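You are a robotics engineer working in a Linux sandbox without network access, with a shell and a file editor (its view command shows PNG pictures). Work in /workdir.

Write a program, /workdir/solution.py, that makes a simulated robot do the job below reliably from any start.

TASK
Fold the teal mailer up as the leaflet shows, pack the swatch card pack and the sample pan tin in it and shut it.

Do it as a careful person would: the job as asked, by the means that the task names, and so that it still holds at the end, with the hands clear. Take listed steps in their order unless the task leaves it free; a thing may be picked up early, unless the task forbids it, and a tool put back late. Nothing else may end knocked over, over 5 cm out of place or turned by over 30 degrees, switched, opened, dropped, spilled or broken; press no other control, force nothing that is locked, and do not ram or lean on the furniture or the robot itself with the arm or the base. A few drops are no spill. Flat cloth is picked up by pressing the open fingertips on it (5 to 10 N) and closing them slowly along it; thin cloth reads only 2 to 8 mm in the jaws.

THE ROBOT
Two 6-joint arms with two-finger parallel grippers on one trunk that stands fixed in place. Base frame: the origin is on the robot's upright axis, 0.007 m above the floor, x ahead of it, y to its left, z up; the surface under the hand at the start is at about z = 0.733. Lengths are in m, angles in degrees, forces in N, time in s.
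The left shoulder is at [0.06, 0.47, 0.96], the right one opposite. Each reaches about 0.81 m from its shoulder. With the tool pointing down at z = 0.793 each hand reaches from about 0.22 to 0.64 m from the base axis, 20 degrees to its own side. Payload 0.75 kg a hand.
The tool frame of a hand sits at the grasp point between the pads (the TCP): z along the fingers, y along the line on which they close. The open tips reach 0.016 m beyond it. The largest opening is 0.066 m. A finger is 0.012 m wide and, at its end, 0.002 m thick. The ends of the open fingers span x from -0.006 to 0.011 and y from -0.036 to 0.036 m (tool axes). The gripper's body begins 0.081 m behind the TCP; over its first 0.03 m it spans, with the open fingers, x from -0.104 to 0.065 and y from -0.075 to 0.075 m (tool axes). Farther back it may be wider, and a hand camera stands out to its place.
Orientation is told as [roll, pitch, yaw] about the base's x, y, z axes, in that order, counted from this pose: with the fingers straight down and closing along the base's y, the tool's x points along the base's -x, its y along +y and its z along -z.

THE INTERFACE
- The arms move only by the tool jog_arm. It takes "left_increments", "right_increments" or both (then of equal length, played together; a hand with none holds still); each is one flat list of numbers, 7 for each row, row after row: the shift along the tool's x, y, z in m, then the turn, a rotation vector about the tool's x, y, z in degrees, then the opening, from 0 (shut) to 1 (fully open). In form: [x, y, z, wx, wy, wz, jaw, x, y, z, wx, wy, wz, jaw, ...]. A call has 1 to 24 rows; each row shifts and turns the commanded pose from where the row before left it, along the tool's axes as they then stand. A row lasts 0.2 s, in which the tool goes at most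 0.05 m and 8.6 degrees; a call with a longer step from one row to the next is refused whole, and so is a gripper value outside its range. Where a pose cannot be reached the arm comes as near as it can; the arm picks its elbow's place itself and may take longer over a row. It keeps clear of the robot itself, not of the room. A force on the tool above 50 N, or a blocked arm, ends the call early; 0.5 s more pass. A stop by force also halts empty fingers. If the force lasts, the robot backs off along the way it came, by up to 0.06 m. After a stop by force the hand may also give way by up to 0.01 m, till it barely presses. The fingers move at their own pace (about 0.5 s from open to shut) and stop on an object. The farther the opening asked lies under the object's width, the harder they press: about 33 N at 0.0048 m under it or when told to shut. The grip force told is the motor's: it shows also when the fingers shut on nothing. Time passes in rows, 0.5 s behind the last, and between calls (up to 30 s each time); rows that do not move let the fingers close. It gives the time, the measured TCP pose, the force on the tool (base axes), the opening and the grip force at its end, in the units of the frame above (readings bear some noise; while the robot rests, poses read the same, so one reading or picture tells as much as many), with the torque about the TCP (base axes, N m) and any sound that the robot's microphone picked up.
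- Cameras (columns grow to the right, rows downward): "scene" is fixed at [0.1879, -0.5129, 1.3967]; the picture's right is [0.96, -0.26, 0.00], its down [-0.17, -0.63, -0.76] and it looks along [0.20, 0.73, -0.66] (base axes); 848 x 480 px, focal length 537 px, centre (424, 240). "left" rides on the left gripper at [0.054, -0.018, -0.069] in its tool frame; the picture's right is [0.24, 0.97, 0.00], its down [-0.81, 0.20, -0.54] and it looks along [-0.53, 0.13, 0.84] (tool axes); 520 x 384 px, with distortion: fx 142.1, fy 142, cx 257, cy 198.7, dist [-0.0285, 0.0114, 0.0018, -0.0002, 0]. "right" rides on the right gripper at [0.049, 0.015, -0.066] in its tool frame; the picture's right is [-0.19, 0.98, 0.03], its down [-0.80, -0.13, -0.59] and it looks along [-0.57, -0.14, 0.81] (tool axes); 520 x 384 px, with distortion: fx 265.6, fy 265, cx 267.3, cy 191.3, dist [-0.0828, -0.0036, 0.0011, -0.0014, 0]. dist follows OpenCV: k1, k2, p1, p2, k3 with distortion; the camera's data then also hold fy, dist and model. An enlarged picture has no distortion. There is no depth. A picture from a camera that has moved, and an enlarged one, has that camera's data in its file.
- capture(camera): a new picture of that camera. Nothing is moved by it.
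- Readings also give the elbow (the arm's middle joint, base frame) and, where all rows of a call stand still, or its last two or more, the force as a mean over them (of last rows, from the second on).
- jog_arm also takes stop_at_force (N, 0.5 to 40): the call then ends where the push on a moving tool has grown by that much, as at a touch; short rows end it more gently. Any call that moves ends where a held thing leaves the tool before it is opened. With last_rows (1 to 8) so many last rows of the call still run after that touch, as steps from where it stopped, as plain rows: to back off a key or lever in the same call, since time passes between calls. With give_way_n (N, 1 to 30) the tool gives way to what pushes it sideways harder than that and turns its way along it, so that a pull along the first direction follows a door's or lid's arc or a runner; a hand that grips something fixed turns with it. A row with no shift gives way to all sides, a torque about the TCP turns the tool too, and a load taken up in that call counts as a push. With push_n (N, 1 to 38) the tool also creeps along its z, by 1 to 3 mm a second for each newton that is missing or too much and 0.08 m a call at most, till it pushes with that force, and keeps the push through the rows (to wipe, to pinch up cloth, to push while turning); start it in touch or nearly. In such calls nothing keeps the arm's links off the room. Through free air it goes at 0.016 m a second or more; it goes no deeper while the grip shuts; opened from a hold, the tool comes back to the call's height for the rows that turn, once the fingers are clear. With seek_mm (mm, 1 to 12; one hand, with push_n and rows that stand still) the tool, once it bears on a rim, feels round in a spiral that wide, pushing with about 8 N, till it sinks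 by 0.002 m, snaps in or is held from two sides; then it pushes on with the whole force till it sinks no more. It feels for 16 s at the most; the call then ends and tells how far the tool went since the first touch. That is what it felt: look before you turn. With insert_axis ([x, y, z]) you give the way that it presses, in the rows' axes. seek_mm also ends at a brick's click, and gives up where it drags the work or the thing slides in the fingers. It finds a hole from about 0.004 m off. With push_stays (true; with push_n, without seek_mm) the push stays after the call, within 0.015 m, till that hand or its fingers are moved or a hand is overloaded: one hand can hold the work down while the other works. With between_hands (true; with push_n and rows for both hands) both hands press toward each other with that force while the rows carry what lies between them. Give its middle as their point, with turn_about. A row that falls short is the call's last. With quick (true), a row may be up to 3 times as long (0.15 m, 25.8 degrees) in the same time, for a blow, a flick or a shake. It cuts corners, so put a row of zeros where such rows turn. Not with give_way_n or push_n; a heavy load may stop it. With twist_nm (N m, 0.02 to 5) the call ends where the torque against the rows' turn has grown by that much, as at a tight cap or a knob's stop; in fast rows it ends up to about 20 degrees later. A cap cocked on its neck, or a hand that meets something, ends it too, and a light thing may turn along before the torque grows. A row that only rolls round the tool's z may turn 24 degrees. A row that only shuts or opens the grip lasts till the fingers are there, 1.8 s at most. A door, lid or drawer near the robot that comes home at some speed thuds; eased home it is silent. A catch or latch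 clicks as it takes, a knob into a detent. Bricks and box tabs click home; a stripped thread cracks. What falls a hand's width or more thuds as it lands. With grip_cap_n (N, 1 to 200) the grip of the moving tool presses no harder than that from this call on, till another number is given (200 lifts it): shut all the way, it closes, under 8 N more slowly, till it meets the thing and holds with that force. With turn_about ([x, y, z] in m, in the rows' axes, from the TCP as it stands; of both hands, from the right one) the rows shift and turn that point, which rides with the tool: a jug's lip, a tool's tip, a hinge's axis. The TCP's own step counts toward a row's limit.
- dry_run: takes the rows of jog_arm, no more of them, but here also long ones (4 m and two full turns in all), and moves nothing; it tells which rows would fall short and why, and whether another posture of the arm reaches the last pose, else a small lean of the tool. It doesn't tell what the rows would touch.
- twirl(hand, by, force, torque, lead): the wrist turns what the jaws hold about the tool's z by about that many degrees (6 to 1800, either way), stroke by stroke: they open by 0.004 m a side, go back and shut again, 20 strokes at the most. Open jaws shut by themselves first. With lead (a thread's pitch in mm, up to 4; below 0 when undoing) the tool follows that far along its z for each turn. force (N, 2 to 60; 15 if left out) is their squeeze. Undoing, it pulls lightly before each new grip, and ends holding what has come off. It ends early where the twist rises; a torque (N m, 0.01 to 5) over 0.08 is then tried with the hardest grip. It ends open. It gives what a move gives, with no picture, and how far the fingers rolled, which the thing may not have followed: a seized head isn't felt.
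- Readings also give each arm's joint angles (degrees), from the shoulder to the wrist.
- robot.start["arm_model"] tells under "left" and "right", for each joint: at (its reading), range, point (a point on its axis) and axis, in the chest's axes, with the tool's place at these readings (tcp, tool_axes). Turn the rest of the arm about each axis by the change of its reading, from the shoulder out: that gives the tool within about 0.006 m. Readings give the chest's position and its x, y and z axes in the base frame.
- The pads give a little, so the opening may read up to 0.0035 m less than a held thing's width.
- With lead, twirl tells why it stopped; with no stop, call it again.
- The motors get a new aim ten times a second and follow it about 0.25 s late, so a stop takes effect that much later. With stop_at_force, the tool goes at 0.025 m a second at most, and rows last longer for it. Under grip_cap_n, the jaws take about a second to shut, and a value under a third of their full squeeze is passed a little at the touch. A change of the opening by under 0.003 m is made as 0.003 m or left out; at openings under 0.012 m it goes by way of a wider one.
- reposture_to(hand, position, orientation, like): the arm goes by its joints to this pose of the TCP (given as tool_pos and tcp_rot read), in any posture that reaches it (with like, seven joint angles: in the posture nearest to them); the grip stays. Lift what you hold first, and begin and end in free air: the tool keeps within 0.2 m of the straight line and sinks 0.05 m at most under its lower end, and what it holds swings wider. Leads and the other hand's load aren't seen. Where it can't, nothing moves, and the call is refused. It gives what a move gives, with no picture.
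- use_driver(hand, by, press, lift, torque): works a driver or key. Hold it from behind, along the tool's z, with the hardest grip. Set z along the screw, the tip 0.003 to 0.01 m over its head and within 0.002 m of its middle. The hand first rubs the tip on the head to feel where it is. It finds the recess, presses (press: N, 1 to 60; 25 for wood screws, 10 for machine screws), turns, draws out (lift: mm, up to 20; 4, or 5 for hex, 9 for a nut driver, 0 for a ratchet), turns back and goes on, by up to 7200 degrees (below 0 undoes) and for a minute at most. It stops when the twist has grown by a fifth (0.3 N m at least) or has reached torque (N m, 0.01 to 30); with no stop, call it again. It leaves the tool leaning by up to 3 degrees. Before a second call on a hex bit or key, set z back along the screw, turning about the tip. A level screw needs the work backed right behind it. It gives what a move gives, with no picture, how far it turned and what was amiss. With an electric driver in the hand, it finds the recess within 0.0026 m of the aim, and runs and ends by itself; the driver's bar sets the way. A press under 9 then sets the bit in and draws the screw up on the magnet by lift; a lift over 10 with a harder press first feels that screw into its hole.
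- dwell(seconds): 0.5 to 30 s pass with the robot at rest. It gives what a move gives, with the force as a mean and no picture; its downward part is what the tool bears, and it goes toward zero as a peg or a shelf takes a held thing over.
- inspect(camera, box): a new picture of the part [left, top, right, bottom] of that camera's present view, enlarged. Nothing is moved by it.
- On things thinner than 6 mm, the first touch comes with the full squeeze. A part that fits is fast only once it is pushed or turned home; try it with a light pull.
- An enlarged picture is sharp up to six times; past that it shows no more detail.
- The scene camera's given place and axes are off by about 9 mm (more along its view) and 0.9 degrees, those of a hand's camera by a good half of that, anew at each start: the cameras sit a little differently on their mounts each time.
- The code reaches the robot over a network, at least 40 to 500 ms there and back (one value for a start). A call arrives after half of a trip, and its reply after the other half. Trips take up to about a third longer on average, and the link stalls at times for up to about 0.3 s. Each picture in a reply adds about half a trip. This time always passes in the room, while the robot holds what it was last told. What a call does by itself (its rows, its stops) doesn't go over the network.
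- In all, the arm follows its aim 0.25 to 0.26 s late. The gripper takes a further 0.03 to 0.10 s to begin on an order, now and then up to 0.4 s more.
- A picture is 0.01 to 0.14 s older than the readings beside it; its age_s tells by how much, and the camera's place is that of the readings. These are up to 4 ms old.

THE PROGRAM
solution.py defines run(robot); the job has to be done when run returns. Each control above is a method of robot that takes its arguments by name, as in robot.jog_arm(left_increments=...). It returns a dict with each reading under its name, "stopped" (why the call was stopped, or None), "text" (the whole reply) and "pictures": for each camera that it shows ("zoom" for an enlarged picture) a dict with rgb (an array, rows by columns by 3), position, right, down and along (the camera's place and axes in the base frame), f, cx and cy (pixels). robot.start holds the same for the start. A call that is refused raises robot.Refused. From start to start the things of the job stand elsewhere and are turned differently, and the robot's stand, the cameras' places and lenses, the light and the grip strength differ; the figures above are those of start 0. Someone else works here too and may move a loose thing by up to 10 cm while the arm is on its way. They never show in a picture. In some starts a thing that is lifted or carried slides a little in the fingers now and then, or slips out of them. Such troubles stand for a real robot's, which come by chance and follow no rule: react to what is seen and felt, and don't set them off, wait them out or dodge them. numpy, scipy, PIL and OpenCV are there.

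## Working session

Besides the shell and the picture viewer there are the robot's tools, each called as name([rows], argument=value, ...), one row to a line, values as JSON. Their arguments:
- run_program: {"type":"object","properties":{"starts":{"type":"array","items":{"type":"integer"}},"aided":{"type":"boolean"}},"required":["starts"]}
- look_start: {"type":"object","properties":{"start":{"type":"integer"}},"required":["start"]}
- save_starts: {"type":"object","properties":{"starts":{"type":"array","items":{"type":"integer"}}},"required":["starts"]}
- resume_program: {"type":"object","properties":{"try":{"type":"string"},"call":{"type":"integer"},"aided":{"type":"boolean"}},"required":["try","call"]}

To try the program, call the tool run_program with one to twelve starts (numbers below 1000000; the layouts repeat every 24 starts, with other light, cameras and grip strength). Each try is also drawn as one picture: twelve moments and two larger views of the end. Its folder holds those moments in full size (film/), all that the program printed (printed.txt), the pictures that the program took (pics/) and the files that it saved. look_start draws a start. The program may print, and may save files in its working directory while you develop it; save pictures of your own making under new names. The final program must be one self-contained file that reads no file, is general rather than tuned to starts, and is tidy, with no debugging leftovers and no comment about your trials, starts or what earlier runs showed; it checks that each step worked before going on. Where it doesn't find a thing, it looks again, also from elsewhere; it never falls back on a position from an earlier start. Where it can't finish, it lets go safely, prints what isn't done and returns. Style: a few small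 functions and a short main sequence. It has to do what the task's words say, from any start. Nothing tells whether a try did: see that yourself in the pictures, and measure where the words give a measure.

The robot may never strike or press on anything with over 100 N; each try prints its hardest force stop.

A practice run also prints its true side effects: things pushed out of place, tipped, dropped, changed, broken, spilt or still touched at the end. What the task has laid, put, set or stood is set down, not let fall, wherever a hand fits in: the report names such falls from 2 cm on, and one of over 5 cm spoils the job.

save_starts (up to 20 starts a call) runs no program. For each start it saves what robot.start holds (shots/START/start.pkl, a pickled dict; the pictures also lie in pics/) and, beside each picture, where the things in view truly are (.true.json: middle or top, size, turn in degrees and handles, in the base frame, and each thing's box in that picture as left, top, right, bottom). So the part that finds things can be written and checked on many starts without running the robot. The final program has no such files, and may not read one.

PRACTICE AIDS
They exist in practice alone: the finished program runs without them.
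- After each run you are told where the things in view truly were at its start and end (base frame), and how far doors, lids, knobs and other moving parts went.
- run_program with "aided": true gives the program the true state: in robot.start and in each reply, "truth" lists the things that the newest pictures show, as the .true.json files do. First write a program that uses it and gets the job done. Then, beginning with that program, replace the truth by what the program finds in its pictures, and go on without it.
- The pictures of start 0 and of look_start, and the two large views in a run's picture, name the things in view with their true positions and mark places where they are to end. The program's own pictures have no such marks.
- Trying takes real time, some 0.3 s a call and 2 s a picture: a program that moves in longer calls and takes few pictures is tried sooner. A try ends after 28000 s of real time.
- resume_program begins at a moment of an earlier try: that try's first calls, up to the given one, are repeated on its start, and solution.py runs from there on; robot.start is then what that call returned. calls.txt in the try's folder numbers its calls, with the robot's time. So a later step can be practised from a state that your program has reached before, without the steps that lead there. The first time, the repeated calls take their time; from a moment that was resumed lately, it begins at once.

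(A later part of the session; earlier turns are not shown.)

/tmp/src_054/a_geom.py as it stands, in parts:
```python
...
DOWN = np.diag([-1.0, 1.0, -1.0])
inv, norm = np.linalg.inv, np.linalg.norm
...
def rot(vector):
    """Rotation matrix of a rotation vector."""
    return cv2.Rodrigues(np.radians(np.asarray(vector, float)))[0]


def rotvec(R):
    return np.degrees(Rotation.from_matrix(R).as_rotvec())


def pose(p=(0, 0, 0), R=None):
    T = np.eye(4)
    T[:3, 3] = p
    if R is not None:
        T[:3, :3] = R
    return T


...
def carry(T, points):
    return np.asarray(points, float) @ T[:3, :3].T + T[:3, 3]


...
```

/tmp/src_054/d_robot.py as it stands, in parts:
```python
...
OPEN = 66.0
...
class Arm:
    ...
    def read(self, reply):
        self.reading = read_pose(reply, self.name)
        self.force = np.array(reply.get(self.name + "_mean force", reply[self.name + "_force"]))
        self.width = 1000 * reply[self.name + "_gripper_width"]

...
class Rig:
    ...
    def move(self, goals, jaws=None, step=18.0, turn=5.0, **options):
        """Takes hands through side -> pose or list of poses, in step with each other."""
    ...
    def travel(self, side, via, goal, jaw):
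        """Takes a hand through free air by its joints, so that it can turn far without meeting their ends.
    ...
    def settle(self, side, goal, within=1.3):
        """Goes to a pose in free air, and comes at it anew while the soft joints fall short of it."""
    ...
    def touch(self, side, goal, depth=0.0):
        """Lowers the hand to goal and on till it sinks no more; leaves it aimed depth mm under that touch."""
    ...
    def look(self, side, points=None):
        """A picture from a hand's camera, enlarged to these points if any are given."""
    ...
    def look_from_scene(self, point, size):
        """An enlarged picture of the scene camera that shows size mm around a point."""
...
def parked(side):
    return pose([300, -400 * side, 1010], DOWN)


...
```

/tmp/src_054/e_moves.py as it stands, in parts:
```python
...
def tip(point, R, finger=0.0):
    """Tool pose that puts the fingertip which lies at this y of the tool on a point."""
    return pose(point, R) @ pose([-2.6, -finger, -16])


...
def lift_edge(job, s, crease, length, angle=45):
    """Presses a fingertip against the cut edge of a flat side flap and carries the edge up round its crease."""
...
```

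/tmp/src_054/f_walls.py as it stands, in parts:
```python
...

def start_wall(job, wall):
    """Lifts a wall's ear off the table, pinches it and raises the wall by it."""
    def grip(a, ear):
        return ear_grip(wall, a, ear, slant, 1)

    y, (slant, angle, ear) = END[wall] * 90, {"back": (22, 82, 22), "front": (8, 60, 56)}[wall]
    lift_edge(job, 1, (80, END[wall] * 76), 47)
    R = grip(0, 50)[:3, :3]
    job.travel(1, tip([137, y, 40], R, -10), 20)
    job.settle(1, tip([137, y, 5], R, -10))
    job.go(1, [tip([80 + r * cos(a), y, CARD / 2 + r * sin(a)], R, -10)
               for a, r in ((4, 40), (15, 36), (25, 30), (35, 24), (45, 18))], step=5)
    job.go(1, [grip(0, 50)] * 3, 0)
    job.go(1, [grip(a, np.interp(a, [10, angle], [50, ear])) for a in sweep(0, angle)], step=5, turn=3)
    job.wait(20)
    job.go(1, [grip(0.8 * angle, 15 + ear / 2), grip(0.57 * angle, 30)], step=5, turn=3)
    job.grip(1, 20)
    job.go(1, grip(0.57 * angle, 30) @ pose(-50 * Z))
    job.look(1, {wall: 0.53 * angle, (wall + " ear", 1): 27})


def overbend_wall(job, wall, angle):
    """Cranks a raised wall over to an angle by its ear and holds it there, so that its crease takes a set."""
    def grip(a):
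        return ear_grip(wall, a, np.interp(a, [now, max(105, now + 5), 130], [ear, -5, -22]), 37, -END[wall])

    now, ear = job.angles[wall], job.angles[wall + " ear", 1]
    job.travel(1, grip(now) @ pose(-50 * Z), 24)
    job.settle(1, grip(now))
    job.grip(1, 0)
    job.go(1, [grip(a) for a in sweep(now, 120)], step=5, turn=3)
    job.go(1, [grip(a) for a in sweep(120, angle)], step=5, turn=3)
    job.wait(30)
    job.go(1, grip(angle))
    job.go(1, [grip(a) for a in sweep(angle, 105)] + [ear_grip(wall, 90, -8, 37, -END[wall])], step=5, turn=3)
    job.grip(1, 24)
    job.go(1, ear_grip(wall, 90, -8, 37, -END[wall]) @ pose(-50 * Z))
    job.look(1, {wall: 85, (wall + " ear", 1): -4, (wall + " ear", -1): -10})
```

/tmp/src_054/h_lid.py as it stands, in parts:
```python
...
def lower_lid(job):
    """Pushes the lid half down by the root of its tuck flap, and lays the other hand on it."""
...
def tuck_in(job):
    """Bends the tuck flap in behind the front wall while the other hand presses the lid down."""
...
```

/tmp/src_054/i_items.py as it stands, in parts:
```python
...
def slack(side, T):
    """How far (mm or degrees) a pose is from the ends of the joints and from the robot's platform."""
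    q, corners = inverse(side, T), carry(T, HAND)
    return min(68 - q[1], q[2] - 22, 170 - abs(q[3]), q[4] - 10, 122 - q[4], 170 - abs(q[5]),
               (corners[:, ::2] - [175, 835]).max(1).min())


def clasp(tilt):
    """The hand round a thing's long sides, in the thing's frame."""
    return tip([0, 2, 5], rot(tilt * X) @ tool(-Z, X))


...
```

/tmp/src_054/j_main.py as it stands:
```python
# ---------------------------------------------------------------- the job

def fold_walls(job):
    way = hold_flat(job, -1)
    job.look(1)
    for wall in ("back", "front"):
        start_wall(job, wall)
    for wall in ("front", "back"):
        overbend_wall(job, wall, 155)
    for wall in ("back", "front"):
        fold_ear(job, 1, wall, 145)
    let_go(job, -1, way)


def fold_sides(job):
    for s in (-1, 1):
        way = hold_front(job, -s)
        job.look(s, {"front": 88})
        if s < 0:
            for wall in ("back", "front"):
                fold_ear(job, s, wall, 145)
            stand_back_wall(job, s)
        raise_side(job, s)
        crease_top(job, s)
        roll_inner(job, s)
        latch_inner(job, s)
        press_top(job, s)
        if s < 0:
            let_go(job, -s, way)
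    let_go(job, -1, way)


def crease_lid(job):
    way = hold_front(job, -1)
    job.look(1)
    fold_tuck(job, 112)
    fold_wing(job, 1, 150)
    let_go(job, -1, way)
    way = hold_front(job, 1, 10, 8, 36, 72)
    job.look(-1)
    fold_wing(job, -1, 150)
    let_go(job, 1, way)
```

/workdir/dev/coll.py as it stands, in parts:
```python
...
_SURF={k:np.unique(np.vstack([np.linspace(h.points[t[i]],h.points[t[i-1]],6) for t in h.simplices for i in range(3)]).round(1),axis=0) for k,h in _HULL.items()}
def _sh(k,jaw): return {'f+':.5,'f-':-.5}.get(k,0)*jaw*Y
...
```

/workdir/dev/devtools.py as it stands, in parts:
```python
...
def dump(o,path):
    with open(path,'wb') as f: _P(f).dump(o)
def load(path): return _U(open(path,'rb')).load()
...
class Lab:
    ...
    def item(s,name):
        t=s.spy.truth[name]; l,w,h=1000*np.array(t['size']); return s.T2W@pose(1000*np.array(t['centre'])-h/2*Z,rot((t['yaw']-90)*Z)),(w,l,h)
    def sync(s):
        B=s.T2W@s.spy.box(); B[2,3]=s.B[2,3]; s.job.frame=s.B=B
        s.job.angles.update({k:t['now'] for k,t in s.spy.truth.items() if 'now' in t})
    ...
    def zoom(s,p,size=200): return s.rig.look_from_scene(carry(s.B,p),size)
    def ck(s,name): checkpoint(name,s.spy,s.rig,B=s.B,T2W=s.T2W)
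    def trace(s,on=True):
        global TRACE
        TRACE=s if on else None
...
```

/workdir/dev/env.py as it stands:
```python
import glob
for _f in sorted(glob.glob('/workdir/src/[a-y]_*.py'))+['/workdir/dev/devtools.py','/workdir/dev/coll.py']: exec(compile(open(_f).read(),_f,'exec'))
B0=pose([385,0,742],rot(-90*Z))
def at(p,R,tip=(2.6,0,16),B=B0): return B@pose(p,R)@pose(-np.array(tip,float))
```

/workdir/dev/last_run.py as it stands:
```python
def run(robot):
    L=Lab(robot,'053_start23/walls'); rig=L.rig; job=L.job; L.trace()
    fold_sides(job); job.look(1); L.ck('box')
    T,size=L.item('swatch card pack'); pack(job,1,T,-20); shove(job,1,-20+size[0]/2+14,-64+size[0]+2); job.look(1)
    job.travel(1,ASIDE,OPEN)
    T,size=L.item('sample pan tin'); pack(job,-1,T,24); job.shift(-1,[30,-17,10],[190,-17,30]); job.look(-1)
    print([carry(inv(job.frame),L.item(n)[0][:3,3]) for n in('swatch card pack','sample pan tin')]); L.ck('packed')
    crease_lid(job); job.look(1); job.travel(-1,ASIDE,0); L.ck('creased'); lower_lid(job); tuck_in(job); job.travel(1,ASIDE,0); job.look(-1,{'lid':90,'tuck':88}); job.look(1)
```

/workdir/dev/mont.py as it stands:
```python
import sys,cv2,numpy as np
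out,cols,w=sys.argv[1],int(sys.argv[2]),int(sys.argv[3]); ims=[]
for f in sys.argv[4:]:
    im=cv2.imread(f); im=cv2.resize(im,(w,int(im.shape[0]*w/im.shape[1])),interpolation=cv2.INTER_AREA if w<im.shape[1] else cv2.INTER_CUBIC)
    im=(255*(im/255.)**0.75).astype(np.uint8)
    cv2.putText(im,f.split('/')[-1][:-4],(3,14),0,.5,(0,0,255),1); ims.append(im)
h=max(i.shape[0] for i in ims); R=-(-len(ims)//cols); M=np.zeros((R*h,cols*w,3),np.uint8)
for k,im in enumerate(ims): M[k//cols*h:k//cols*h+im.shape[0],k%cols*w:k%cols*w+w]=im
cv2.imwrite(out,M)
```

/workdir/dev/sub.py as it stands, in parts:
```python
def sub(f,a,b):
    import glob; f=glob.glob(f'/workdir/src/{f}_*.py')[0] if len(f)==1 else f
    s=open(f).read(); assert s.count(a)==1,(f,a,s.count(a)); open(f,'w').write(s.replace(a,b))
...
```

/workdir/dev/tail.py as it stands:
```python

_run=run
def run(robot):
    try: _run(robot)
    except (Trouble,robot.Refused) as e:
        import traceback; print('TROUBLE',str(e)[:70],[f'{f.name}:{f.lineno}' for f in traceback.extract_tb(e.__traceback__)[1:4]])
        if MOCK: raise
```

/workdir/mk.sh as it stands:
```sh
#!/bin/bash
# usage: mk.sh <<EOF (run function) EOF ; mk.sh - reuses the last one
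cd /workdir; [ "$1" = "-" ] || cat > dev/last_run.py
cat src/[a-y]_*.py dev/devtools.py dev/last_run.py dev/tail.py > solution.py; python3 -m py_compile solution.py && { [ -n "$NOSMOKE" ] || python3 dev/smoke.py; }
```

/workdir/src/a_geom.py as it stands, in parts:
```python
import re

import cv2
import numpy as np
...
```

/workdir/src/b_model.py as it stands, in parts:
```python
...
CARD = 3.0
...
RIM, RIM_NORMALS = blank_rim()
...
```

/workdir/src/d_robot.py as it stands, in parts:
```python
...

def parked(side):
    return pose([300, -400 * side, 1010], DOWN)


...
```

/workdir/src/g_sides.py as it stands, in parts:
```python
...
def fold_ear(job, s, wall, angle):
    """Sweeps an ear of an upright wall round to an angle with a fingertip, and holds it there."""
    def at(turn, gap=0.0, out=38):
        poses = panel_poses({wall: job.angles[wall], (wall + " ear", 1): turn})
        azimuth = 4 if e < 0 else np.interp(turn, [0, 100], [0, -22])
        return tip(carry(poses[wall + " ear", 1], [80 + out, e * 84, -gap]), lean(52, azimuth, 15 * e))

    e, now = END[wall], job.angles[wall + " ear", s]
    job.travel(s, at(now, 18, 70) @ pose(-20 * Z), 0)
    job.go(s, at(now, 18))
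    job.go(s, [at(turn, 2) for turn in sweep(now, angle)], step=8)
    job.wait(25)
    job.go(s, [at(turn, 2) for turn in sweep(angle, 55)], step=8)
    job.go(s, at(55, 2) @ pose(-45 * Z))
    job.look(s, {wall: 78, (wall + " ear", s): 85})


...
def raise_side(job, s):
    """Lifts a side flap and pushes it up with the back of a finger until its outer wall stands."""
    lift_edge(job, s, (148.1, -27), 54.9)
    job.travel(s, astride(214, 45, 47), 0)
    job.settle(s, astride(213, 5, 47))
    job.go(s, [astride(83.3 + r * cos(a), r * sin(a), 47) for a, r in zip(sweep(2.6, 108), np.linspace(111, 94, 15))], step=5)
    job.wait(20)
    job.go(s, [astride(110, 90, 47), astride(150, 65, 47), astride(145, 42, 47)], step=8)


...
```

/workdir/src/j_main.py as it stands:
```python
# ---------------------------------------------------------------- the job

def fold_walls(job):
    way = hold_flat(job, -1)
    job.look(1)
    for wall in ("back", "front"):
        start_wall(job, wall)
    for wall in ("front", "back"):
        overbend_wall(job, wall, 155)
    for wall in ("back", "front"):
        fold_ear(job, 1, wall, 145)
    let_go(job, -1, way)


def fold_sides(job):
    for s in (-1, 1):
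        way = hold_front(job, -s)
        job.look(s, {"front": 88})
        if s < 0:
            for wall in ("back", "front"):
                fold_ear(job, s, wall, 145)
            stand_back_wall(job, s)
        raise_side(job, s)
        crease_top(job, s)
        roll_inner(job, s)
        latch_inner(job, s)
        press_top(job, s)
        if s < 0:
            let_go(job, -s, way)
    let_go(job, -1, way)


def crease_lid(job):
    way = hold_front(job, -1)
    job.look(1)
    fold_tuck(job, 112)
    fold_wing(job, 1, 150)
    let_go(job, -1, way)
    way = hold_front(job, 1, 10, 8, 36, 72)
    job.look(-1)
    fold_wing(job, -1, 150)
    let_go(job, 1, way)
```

View /workdir/view/o1.png

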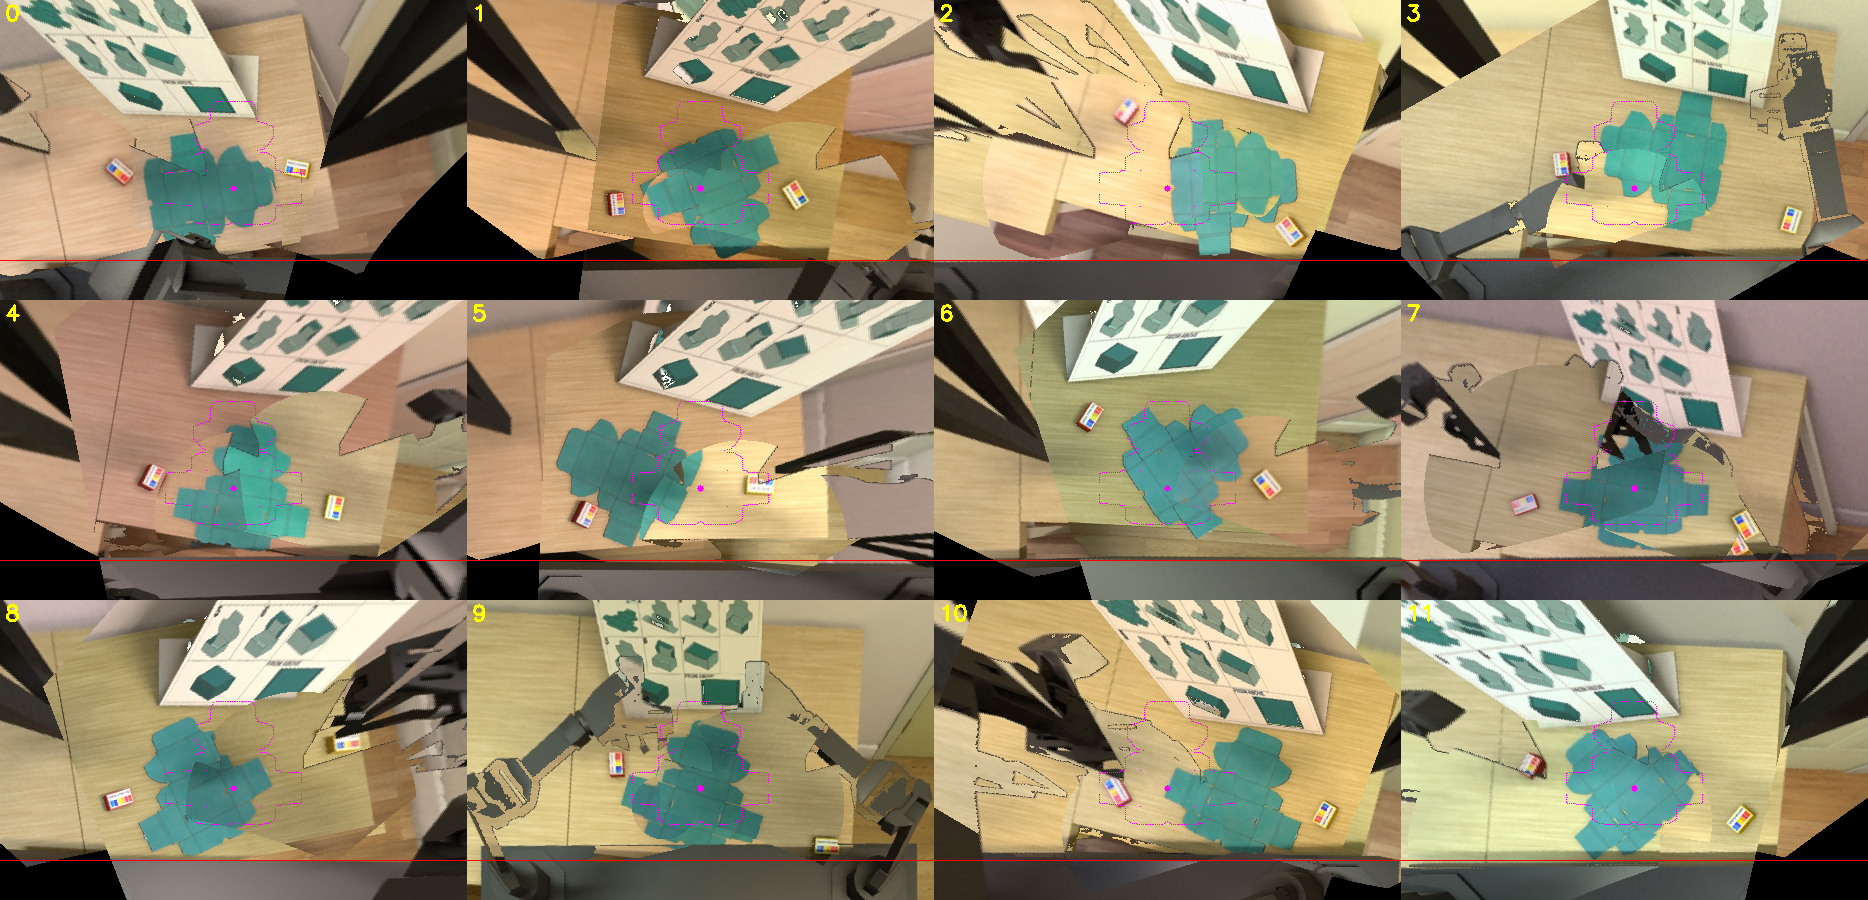

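View /workdir/view/o2.png

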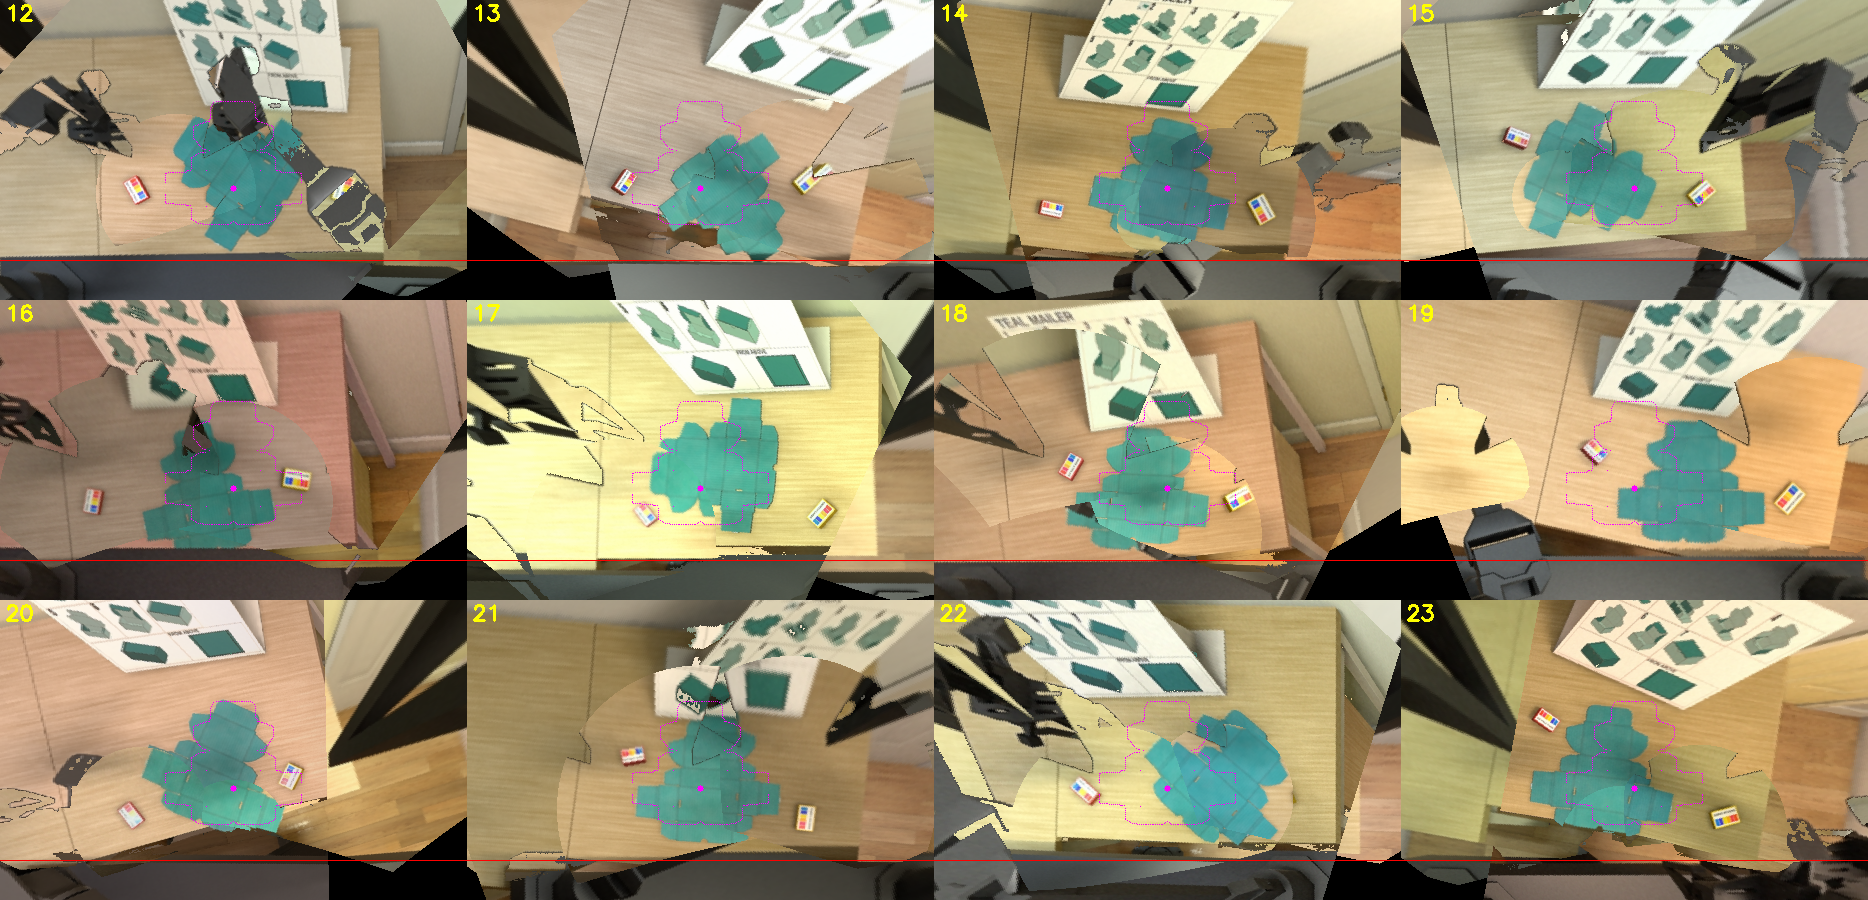

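```bash
cd /workdir && cat dev/coll.py; ls runs/054_start23 runs/054_start23/film | head -40; tail -3 runs/054_start23/calls.txt | cut -c1-200; stat -c '%y %n' runs/054_start23/* | head -20
python3 - <<'E'
import json,glob,numpy as np
exec(open('/workdir/dev/env.py').read())
for s in range(24):
    T={t['name']:t for f in glob.glob(f'shots/{s}/pics/*.true.json') for t in json.load(open(f))['things']}
    t=T['teal mailer']; B=pose(1000*np.array(t['centre']),rot(t['yaw']*Z)); P=carry(B,RIM); k=P[:,0].argmin()
    print(s,B[:2,3],t['yaw'],'minx',P[k,:2].round(),[ (np.round(1000*np.array(T[n]['centre'][:2])),T[n]['yaw']) for n in('swatch card pack','sample pan tin') if n in T],[n for n in T if 'mailer' not in n and n not in('swatch card pack','sample pan tin')])
E
```

```text
# clearance model (dev only): needs a_geom, b_model
from scipy.spatial import ConvexHull
from scipy.optimize import minimize
def _box(lo,hi): return np.array([[x,y,z] for x in(lo[0],hi[0]) for y in(lo[1],hi[1]) for z in(lo[2],hi[2])],float)
# the finger from 20 mm behind its tip on
_FING=np.array([[x,y,z] for z,xs,ys in((-4,(-9.6,11.9),(1.5,10)),(-36,(-21,18.5),(4,23)),(-53,(-27.5,27),(6,26)),(-74,(-20,20),(6,26))) for x in xs for y in ys],float)
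_PARTS={'rail':_box((-20,-75,-105),(20,75,-74)),'body':_box((-40,-25,-135),(20,25,-86)),'d405':_box((-112,-22,-139),(-40,22,-94)),'cam':_box((20,-30,-100),(63,30,-73)),
 'wrist':np.array([[35*cos(a),35*sin(a),z] for a in range(0,360,45) for z in(-135,-225)]),'f+':_FING,'f-':_FING*[1,-1,1]}
_HULL={k:ConvexHull(v) for k,v in _PARTS.items()}
_EQ={k:np.unique(h.equations.round(5),axis=0) for k,h in _HULL.items()}
_SURF={k:np.unique(np.vstack([np.linspace(h.points[t[i]],h.points[t[i-1]],6) for t in h.simplices for i in range(3)]).round(1),axis=0) for k,h in _HULL.items()}
def _sh(k,jaw): return {'f+':.5,'f-':-.5}.get(k,0)*jaw*Y
def _grid(o):
    g=np.stack(np.meshgrid(*[np.arange(a+2,b,9) for a,b in zip(o.min(0),o.max(0))]),-1).reshape(-1,2)
    g=np.vstack([g[inside(o,g)],o,rim_samples(o,5)[0][:,:2]]); return np.c_[g,np.full(len(g),1.5)]
_PP={k:_grid(v[3]) for k,v in PANELS.items()}
_NAMES=list(_PP); _CUT=np.cumsum([0]+[len(_PP[n]) for n in _NAMES])[:-1]; _CACHE={}
def _cloud(angles):
    key=tuple(sorted((nm(k),round(float(v),1)) for k,v in angles.items()))
    if key not in _CACHE:
        P=panel_poses(angles); _CACHE[key]=np.vstack([carry(P[n],_PP[n]) for n in _NAMES])
    return _CACHE[key]
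def forearm(side,T):
    q=inverse(side,T); R=rot(side*q[0]*Z)@rot(q[1]*Y); e=shoulder(side)+R@UPPER_ARM
    return np.linspace(e,T[:3,3]-WRIST_TO_TCP*T[:3,2],8)
def clearances(side,T,jaw,B,angles,other=None):
    out={}; Ti=inv(T); pts=carry(Ti@B,_cloud(angles))
    if other: op=carry(Ti@other[0],np.vstack([v+_sh(k,other[1]) for k,v in _SURF.items()]))
    for k,E in _EQ.items():
        d=np.minimum.reduceat((E[:,:3]@(pts-_sh(k,jaw)).T+E[:,3:]).max(0),_CUT)-1.5
        for n,v in zip(_NAMES,d): out[k,nm(n)]=v
        w=carry(T,_SURF[k]+_sh(k,jaw)); out[k,'table']=w[:,2].min()-B[2,3]; out[k,'platform']=np.maximum(w[:,0]-173,w[:,2]-833).min()
        if other: out[k,'other']=(E[:,:3]@(op-_sh(k,jaw)).T+E[:,3:]).max(0).min()
    out['arm','mailer']=norm(carry(Ti,forearm(side,T))[:,None]-pts[::9],axis=2).min()-35
    q=inverse(side,T)
    for n,v in(('q1',69-q[1]),('q2',q[2]-25),('q3',170-abs(q[3])),('q4lo',q[4]-8),('q4hi',124-q[4]),('q5',173-abs(q[5]))): out['joint',n]=v
    return out
def worst(c,n=3,lim=12): return ' '.join(f'{a}/{b}={v:.0f}' for (a,b),v in sorted(c.items(),key=lambda t:t[1]*wt(t[0]))[:n] if v*wt((a,b))<lim)
def wt(k): return 4 if k[0] in('f+','f-') and k[1]!='other' else 1.5 if k[0]=='joint' else 1
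def margin(c): return min(v*wt(k) for k,v in c.items())
def W(s,T,B=None): return Job(None,B0 if B is None else B).world(s,T)[0]
def search(states,ranges,n=250,top=3,cap=25,seed=0):
    """states(v) -> [(side, world pose, jaw, B, angles, other)]; prints the v with the most clearance"""
    rng=np.random.default_rng(seed); lo,hi=np.array(ranges,float).T
    def f(v):
        m=np.array([min(margin(clearances(*s)),cap) for s in states(np.clip(v,lo,hi))]); return -(m.min()+.1*m.mean())
    c=sorted(rng.uniform(lo,hi,(n,len(lo))),key=f); res=[]; used=[]
    for v in c:
        if any((abs(v-u)<.25*(hi-lo)+1e-6).all() for u in used): continue
        used.append(v); r=minimize(f,v,method='Nelder-Mead',options=dict(maxfev=40*len(v),initial_simplex=np.vstack([v,v+np.diag(.08*(hi-lo)+1e-3)])))
        v=np.clip(r.x,lo,hi); print(v.round(),f'{-r.fun/1.1:.0f}',' | '.join(worst(clearances(*s),2,20) for s in states(v)))
        if len(used)>=top: break
runs/054_start23:
box.ck
calls.txt
creased.ck
film
film.png
log.txt
looks.pkl
moves.pkl
packed.ck
pics
printed.txt
solution.py

runs/054_start23/film:
00_86s.png
01_109s.png
02_149s.png
03_211s.png
04_267s.png
05_378s.png
06_531s.png
07_681s.png
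08_867s.png
09_1093s.png
10_1423s.png
11_1764s.png
515 1762.8 s jog_arm
516 1763.0 s inspect
517 1763.5 s inspect
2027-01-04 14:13:57.196777707 +0000 runs/054_start23/box.ck
1970-01-01 00:00:00.000000000 +0000 runs/054_start23/calls.txt
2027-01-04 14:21:29.540799332 +0000 runs/054_start23/creased.ck
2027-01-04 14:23:39.248805533 +0000 runs/054_start23/film
1970-01-01 00:00:00.000000000 +0000 runs/054_start23/film.png
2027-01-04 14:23:09.001860278 +0000 runs/054_start23/log.txt
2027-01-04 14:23:10.976804181 +0000 runs/054_start23/looks.pkl
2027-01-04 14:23:09.001860278 +0000 runs/054_start23/moves.pkl
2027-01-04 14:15:33.216782297 +0000 runs/054_start23/packed.ck
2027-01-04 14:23:10.947762017 +0000 runs/054_start23/pics
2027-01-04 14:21:29.540799332 +0000 runs/054_start23/printed.txt
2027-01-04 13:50:17.084746837 +0000 runs/054_start23/solution.py
0 [358. 144.] -172.0 minx [151. 158.] [(array([ 449., -189.]), 79.0), (array([442., 357.]), 47.0)] []
1 [429. -34.] 112.0 minx [168. -84.] [(array([ 364., -287.]), -146.0), (array([340., 250.]), -175.0)] []
2 [ 408. -108.] -176.0 minx [202. -79.] [(array([ 268., -359.]), -142.0), (array([622., 142.]), -36.0)] []
3 [ 466. -159.] -10.0 minx [ 259. -166.] [(array([ 287., -469.]), -18.0), (array([455., 205.]), -174.0)] []
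4 [317. -22.] -102.0 minx [192. -97.] [(array([ 321., -299.]), 167.0), (array([419., 239.]), 152.0)] []
5 [418. 159.] -21.0 minx [213. 191.] [(array([ 398., -148.]), -90.0), (array([311., 341.]), 154.0)] []
6 [421.   2.] -146.0 minx [229. -76.] [(array([ 386., -286.]), 35.0), (array([584., 253.]), 148.0)] []
7 [362.  11.] -96.0 minx [245. -54.] [(array([ 258., -290.]), 25.0), (array([347., 310.]), -67.0)] []
8 [336.  84.] -64.0 minx [196. 132.] [(array([ 517., -280.]), 97.0), (array([352., 350.]), 108.0)] []
9 [313.  28.] -107.0 minx [182. -36.] [(array([ 209., -367.]), 87.0), (array([442., 247.]), -177.0)] []
10 [ 310. -201.] -111.0 minx [ 174. -261.] [(array([ 302., -486.]), -29.0), (array([345., 137.]), 31.0)] []
11 [347.   7.] -50.0 minx [183. 131.] [(array([ 304., -307.]), 139.0), (array([467., 321.]), 150.0)] []
12 [404. -61.] -32.0 minx [209.  10.] [(array([ 390., -317.]), 164.0), (array([368., 288.]), -149.0)] []
13 [416. -55.] 125.0 minx [ 171. -155.] [(array([ 423., -324.]), 131.0), (array([407., 246.]), 146.0)] []
14 [343.  18.] -103.0 minx [217. -55.] [(array([ 311., -278.]), 29.0), (array([331., 344.]), -103.0)] []
15 [450. 200.] 157.0 minx [246. 240.] [(array([ 374., -191.]), 132.0), (array([543., 359.]), 69.0)] []
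16 [315.  61.] -80.0 minx [193. 140.] [(array([ 420., -205.]), 81.0), (array([360., 409.]), 168.0)] []
17 [454. -91.] -4.0 minx [ 248. -120.] [(array([ 304., -348.]), 139.0), (array([338., 183.]), -141.0)] []
18 [337.  93.] -94.0 minx [223.  23.] [(array([ 360., -195.]), 121.0), (array([474., 309.]), -30.0)] []
19 [ 337. -177.] -93.0 minx [ 224. -249.] [(array([ 353., -456.]), -44.0), (array([499., 104.]), -135.0)] []
20 [377.  59.] -113.0 minx [239.   4.] [(array([ 409., -200.]), -25.0), (array([305., 296.]), -145.0)] []
21 [358. -25.] -93.0 minx [245. -97.] [(array([ 292., -304.]), -6.0), (array([502., 189.]), -78.0)] []
22 [ 370. -116.] -130.0 minx [ 206. -240.] [(array([ 356., -379.]), -155.0), (array([350., 231.]), 51.0)] []
23 [370.  98.] -97.0 minx [252.  12.] [(array([ 332., -267.]), 110.0), (array([589., 262.]), -125.0)] []
```

```bash
cd /workdir && python3 dev/mont.py view/a.png 3 620 shots/0/pics/000_scene.png shots/3/pics/000_scene.png shots/9/pics/000_scene.png shots/14/pics/000_scene.png shots/19/pics/000_scene.png $(ls runs/054_start23/film/* | head -1)
```

```text
(no output)
```

View /workdir/view/a.png

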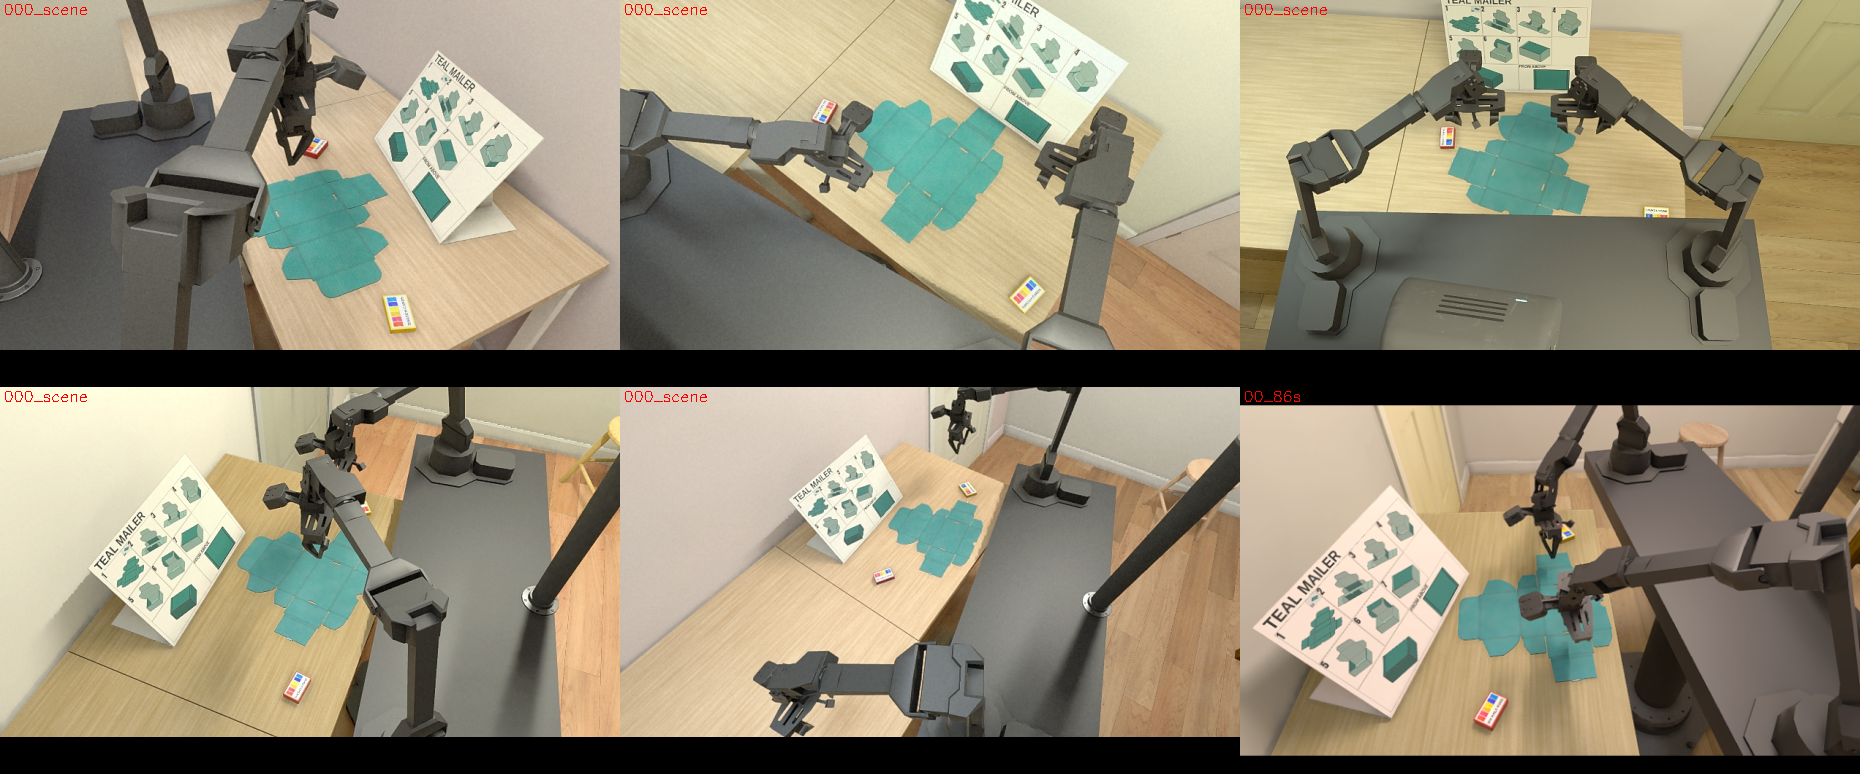

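```bash
cd /workdir && for d in runs/*; do a=$(stat -c %Y $d/solution.py); b=$(stat -c %Y $d/film); echo "$(basename $d) $(date -u -d @$a +%H:%M:%S) dur $((b-a)) $(tail -1 $d/calls.txt | cut -d' ' -f1-3) pics $(ls $d/pics 2>/dev/null| grep -c png)"; done | awk 'NR<=12||NR>=44'; sed -n '1,3p' runs/054_start23/calls.txt; nproc
```

```text
003_start17 09:17:29 dur 7 8 0.7 s pics 11
004_start23 09:19:07 dur 27 33 37.2 s pics 12
005_start10 09:20:25 dur 75 74 138.6 s pics 3
005_start20 09:20:25 dur 76 74 131.3 s pics 3
005_start23 09:20:24 dur 80 74 147.3 s pics 3
006_start23 09:22:42 dur 56 24 27.2 s pics 9
007_start20 09:24:18 dur 188 221 291.6 s pics 76
007_start23 09:24:17 dur 218 222 357.0 s pics 76
008_start23 09:30:33 dur 46 30 62.2 s pics 16
009_start23 09:31:45 dur 74 63 106.1 s pics 34
010_start23 09:33:49 dur 35 30 61.8 s pics 0
011_start23 09:34:43 dur 57 51 94.0 s pics 2
042_start23 12:04:23 dur 137 288 953.0 s pics 2
043_start23 12:07:09 dur 108 276 940.0 s pics 2
044_start23 12:09:48 dur 36 60 116.2 s pics 8
045_start23 12:11:48 dur 119 297 984.2 s pics 2
046_start23 12:15:42 dur 177 323 1081.4 s pics 2
047_start23 12:19:21 dur 66 278 932.8 s pics 1
048_start23 12:21:16 dur 470 315 1025.9 s pics 1
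049_start23 12:30:23 dur 602 312 1103.9 s pics 3
050_start23 12:42:55 dur 976 393 1397.7 s pics 2
051_start23 13:01:23 dur 421 401 1481.9 s pics 3
053_start23 13:14:28 dur 1994 530 1778.7 s pics 54
054_start23 13:50:17 dur 2002 517 1763.5 s pics 40
1 2.6 s jog_arm
2 4.8 s jog_arm
3 5.1 s capture
2
```

```bash
cd /workdir && cp dev/last_run.py dev/run054.py && ./mk.sh <<'E'
def run(robot):
    L=Lab(robot,'026_start23/placed'); rig=L.rig; job=L.job; L.trace(); job.frame=pose([385,0,742],rot(-90*Z))
    fold_walls(job); fold_sides(job); crease_lid(job); lower_lid(job); tuck_in(job)
E
cat > dev/low.py <<'E'
exec(open('/workdir/dev/env.py').read())
f=open('/tmp/smoke/moves.pkl','rb'); H=np.full((140,120),200.)
TP=np.array([[x,0,16] for x in(-2.5,7.7)])
while True:
    try: n,paths,hands,(B1,A1),_=pickle.load(f)
    except EOFError: break
    for h,p in paths.items():
        for T,jaw in p:
            P=carry(inv(B1)@T,np.vstack([v+_sh(k,jaw) for k,v in _SURF.items()]+[TP+jaw/2*Y,TP-jaw/2*Y]))
            i,j=np.clip((P[:,0]+350)/5,0,139).astype(int),np.clip((P[:,1]+250)/5,0,119).astype(int); np.minimum.at(H,(i,j),P[:,2])
im=np.zeros((120,140,3),np.uint8)+255; im[H.T<60]=(200,200,255); im[H.T<40]=(255,200,0); im[H.T<26]=(255,0,0)
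im=cv2.resize(im,None,fx=5,fy=5,interpolation=0)
for p in RIM: cv2.circle(im,(int(p[0]+350),int(p[1]+250)),1,(0,120,120),-1)
im[::50]//=2; im[:,::50]//=2
cv2.imwrite('/workdir/view/a.png',im[::-1,:,::-1])
E
python3 dev/low.py
```

```text
smoke ok 310 []
```

View /workdir/view/a.png

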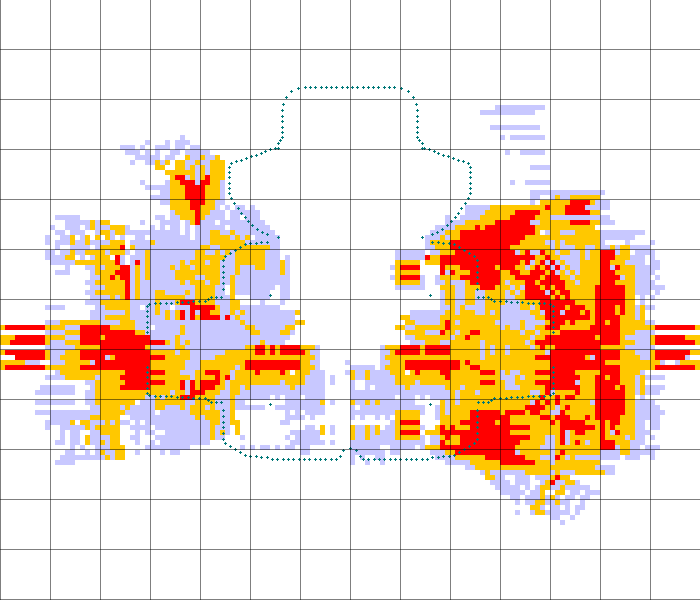

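```bash
cd /workdir && cat > dev/low2.py <<'E'
exec(open('/workdir/dev/env.py').read())
f=open('/tmp/smoke/moves.pkl','rb')
while True:
    try: n,paths,hands,(B1,A1),_=pickle.load(f)
    except EOFError: break
    for h,p in paths.items():
        for k,v in _SURF.items():
            P=np.vstack([carry(inv(B1)@T,v+_sh(k,jaw)) for T,jaw in p]); P=P[(P[:,2]<27)&((abs(P[:,0])>235)|(abs(P[:,1])>120))]
            if len(P): print(n,h,k,P.min(0).round(),P.max(0).round()[:2])
E
python3 dev/low2.py
```

```text
62 start_wall:809 1 rail [235. 130.  21.] [239. 147.]
62 start_wall:809 1 f- [158. 122.  16.] [186. 139.]
63 start_wall:810 1 rail [213. 122.  20.] [235. 147.]
63 start_wall:810 1 f- [124. 122.  15.] [184. 141.]
64 start_wall:812 1 rail [197. 137.  25.] [199. 145.]
64 start_wall:812 1 f- [124. 122.  26.] [124. 122.]
66 start_wall:813 1 rail [197. 137.  25.] [199. 145.]
66 start_wall:813 1 f- [124. 122.  26.] [124. 122.]
90 start_wall:815 1 rail [240. -76.  25.] [240. -76.]
90 start_wall:815 1 d405 [235.  32.  24.] [238.  36.]
91 start_wall:816 1 rail [240. -76.  25.] [240. -76.]
91 start_wall:816 1 d405 [238.  32.  24.] [238.  32.]
92 start_wall:817 1 rail [238. -76.  24.] [243. -75.]
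92 start_wall:817 1 d405 [237.  31.  24.] [237.  31.]
98 overbend_wall:828 1 rail [ 198. -139.   24.] [ 206. -125.]
99 overbend_wall:829 1 rail [ 198. -139.   24.] [ 206. -125.]
101 overbend_wall:830 1 rail [ 198. -139.   24.] [ 206. -125.]
101 overbend_wall:830 1 d405 [245. -84.  12.] [270. -11.]
102 overbend_wall:831 1 d405 [254. -66.  25.] [254. -66.]
106 overbend_wall:834 1 d405 [ 241. -100.   12.] [270. -38.]
107 overbend_wall:835 1 d405 [ 241. -100.   15.] [270. -53.]
108 overbend_wall:836 1 d405 [263. -99.  25.] [269. -56.]
119 overbend_wall:830 1 d405 [245.   5.  12.] [270.  87.]
120 overbend_wall:831 1 d405 [254.  66.  25.] [254.  66.]
124 overbend_wall:834 1 d405 [241.  38.  12.] [270. 100.]
125 overbend_wall:835 1 d405 [241.  53.  15.] [270. 100.]
126 overbend_wall:836 1 d405 [263.  56.  25.] [269.  99.]
142 fold_ear:880 1 rail [235. -66.  26.] [235. -66.]
143 fold_ear:881 1 rail [236. -58.  26.] [236. -58.]
166 fold_ear:880 -1 rail [-248.   86.   26.] [-237.   88.]
167 fold_ear:881 -1 rail [-235.   71.   26.] [-235.   71.]
187 stand_back_wall:894 -1 rail [-174.  164.   15.] [-144.  176.]
187 stand_back_wall:894 -1 d405 [-237.   88.   26.] [-237.   88.]
188 stand_back_wall:895 -1 rail [-174.  126.   15.] [-144.  175.]
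188 stand_back_wall:895 -1 d405 [-237.   88.   26.] [-237.   88.]
189 stand_back_wall:896 -1 rail [-171.  171.   22.] [-161.  176.]
204 raise_side:909 -1 rail [-344.  -18.   11.] [-330.   22.]
204 raise_side:909 -1 f+ [-273.  -20.   13.] [-236.   24.]
206 raise_side:910 -1 rail [-339.  -18.   11.] [-308.   22.]
206 raise_side:910 -1 f+ [-268.  -20.   13.] [-236.   24.]
261 raise_side:909 1 rail [330. -18.  11.] [344.  22.]
261 raise_side:909 1 f- [236. -20.  13.] [273.  24.]
263 raise_side:910 1 rail [308. -18.  11.] [339.  22.]
263 raise_side:910 1 f- [236. -20.  13.] [268.  24.]
```

```bash
cd /workdir
python3 - <<'E'
exec(open('/workdir/dev/sub.py').read())
import re
f='/workdir/src/f_walls.py'; s=open(f).read()
head,rest=s.split('def start_wall')
rest=re.sub(r'job\.(\w+)\(1,',r'job.\1(s,',rest).replace('lift_edge(job, 1,','lift_edge(job, s,').replace('(job, wall','(job, s, wall').replace('ear", 1]','ear", s]').replace('ear", 1)','ear", s)').replace('ear", -1)','ear", -s)')
open(f,'w').write(head+'def start_wall'+rest)
f='/workdir/src/i_items.py'; s=open(f).read()
a=s.index('HAND ='); b=s.index('def clasp'); blk=s[a:b]; open(f,'w').write(s[:a]+s[b:])
sub('d','def parked(side):',blk+'def parked(side):')
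open('/workdir/src/ia_place.py','w').write('')
import os; os.remove('/workdir/src/ia_place.py'); os.rename('/workdir/src/j_main.py','/workdir/src/m_main.py')
open('/workdir/src/k_place.py','w').write('''# ---------------------------------------------------------------- making room and bringing the mailer to hand

def overview(rig, table):
    """Pictures of the whole table from the raised hands and from the scene camera."""
    views = []
    for pitch in (-28, 0, 25):
        rig.move({s: [pose([330, -230 * s, table + 300], rot(pitch * Y) @ DOWN)] * 3 for s in (1, -1)}, {1: OPEN, -1: OPEN}, step=25)
        views += [rig.look(s) for s in (1, -1)]
    return views


def drag(rig, path, spots, jaw):
    """Presses the fingertips on one of a flat thing's spots and slides it along a path, as far as one stroke goes."""
    def stroke(s, T):
        return list(takewhile(lambda hand: slack(s, hand) > 3, (P @ T for P in path)))

    options = [(norm(spot - spots[0]) + 3 * abs(tilt), s, tip(spot, rot(yaw * Z) @ rot(tilt * Y) @ DOWN))
               for s in (1, -1) for spot in spots for yaw in range(0, 360, 15) for tilt in (0, -20, 20)]
    _, s, hands = max(((cost, s, stroke(s, T)) for cost, s, T in options),
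                      key=lambda o: 300 * len(o[2]) / len(path) - o[0] + min([slack(o[1], T) for T in o[2][::4]], default=-999))
    rig.travel(s, parked(s), pose(60 * Z) @ hands[0], jaw)
    rig.settle(s, pose(7 * Z) @ hands[0], 3)
    height = (rig.touch(s, hands[0], 4) - hands[0])[2, 3]
    rig.move({s: pose((height - 4) * Z) @ hands}, step=6, turn=3)
    rig.move({s: pose(60 * Z) @ hands[-1]})
    rig.travel(s, parked(s), parked(s), OPEN)
    return s, hands


''')
sub('a','import re\n','import re\nfrom itertools import takewhile\n')
E
./mk.sh <<'E'
def run(robot):
    L=Lab(robot); rig=L.rig; job=L.job; L.trace(); L.ck('cal')
    keep=lambda V:[(v.lens,v.pose,v.side) for v in V]; D={'B':L.B}
    V=[rig.look_from_scene([400,0,740],3000)]; V+=overview(rig,L.B[2,3]); D['over']=keep(V); rig.move({s:parked(s) for s in(1,-1)})
    D['items']=[]
    for s,n in((1,'swatch card pack'),(-1,'sample pan tin')):
        I,size=L.item(n); T=max((I@pose(R=rot(t*Z))@clasp(17) for t in(0,180)),key=lambda T:slack(s,T@pose(-100*Z)))@pose(-100*Z); v=[]
        if slack(s,T)>0:
            rig.travel(s,parked(s),T,OPEN); v=[rig.look(s,carry(I,[[a,b,10] for a in(-70,70) for b in(-70,70)]))]; rig.travel(s,parked(s),parked(s),OPEN)
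        D['items'].append((I,size,keep(v)))
    pickle.dump(D,open('data.pkl','wb'))
    C=pose([0,45,0]); spots=np.array([[x,y,CARD] for x,y in((0,45),(0,0),(0,150),(112,0),(-112,0))])
    for turn,d in((-12,[-25,0,0]),(12,[0,15,0])):
        B=L.B; path=[pose(u*np.array(d))@B@C@pose(R=rot(u*turn*Z))@inv(C) for u in np.linspace(0,1,6)]
        s,H=drag(rig,path,spots,OPEN); L.zoom([0,45,0],500); L.sync(); E=inv(path[len(H)-1]@C)@L.B@C
        print('drag',s,len(H),carry(inv(B),H[0][:3,3]).round(),H[0][2,2].round(2),'err',B[:3,:3]@E[:3,3],rotvec(E[:3,:3])[2].round(1))
E
```

```text
smoke ok 53 [((6, 'right'), array([ 45.,  72.,  12.,   4., 114., -83.])), ((7, 'right'), array([ 40.,  73.,  13.,  21., 102.,  -8.])), ((8, 'right'), array([ 39.,  69.,  11.,  19., 104.,  -3.])), ((16, 'left'), array([ 32.,  70.,  18.,  19., 104., -17.]))]
```

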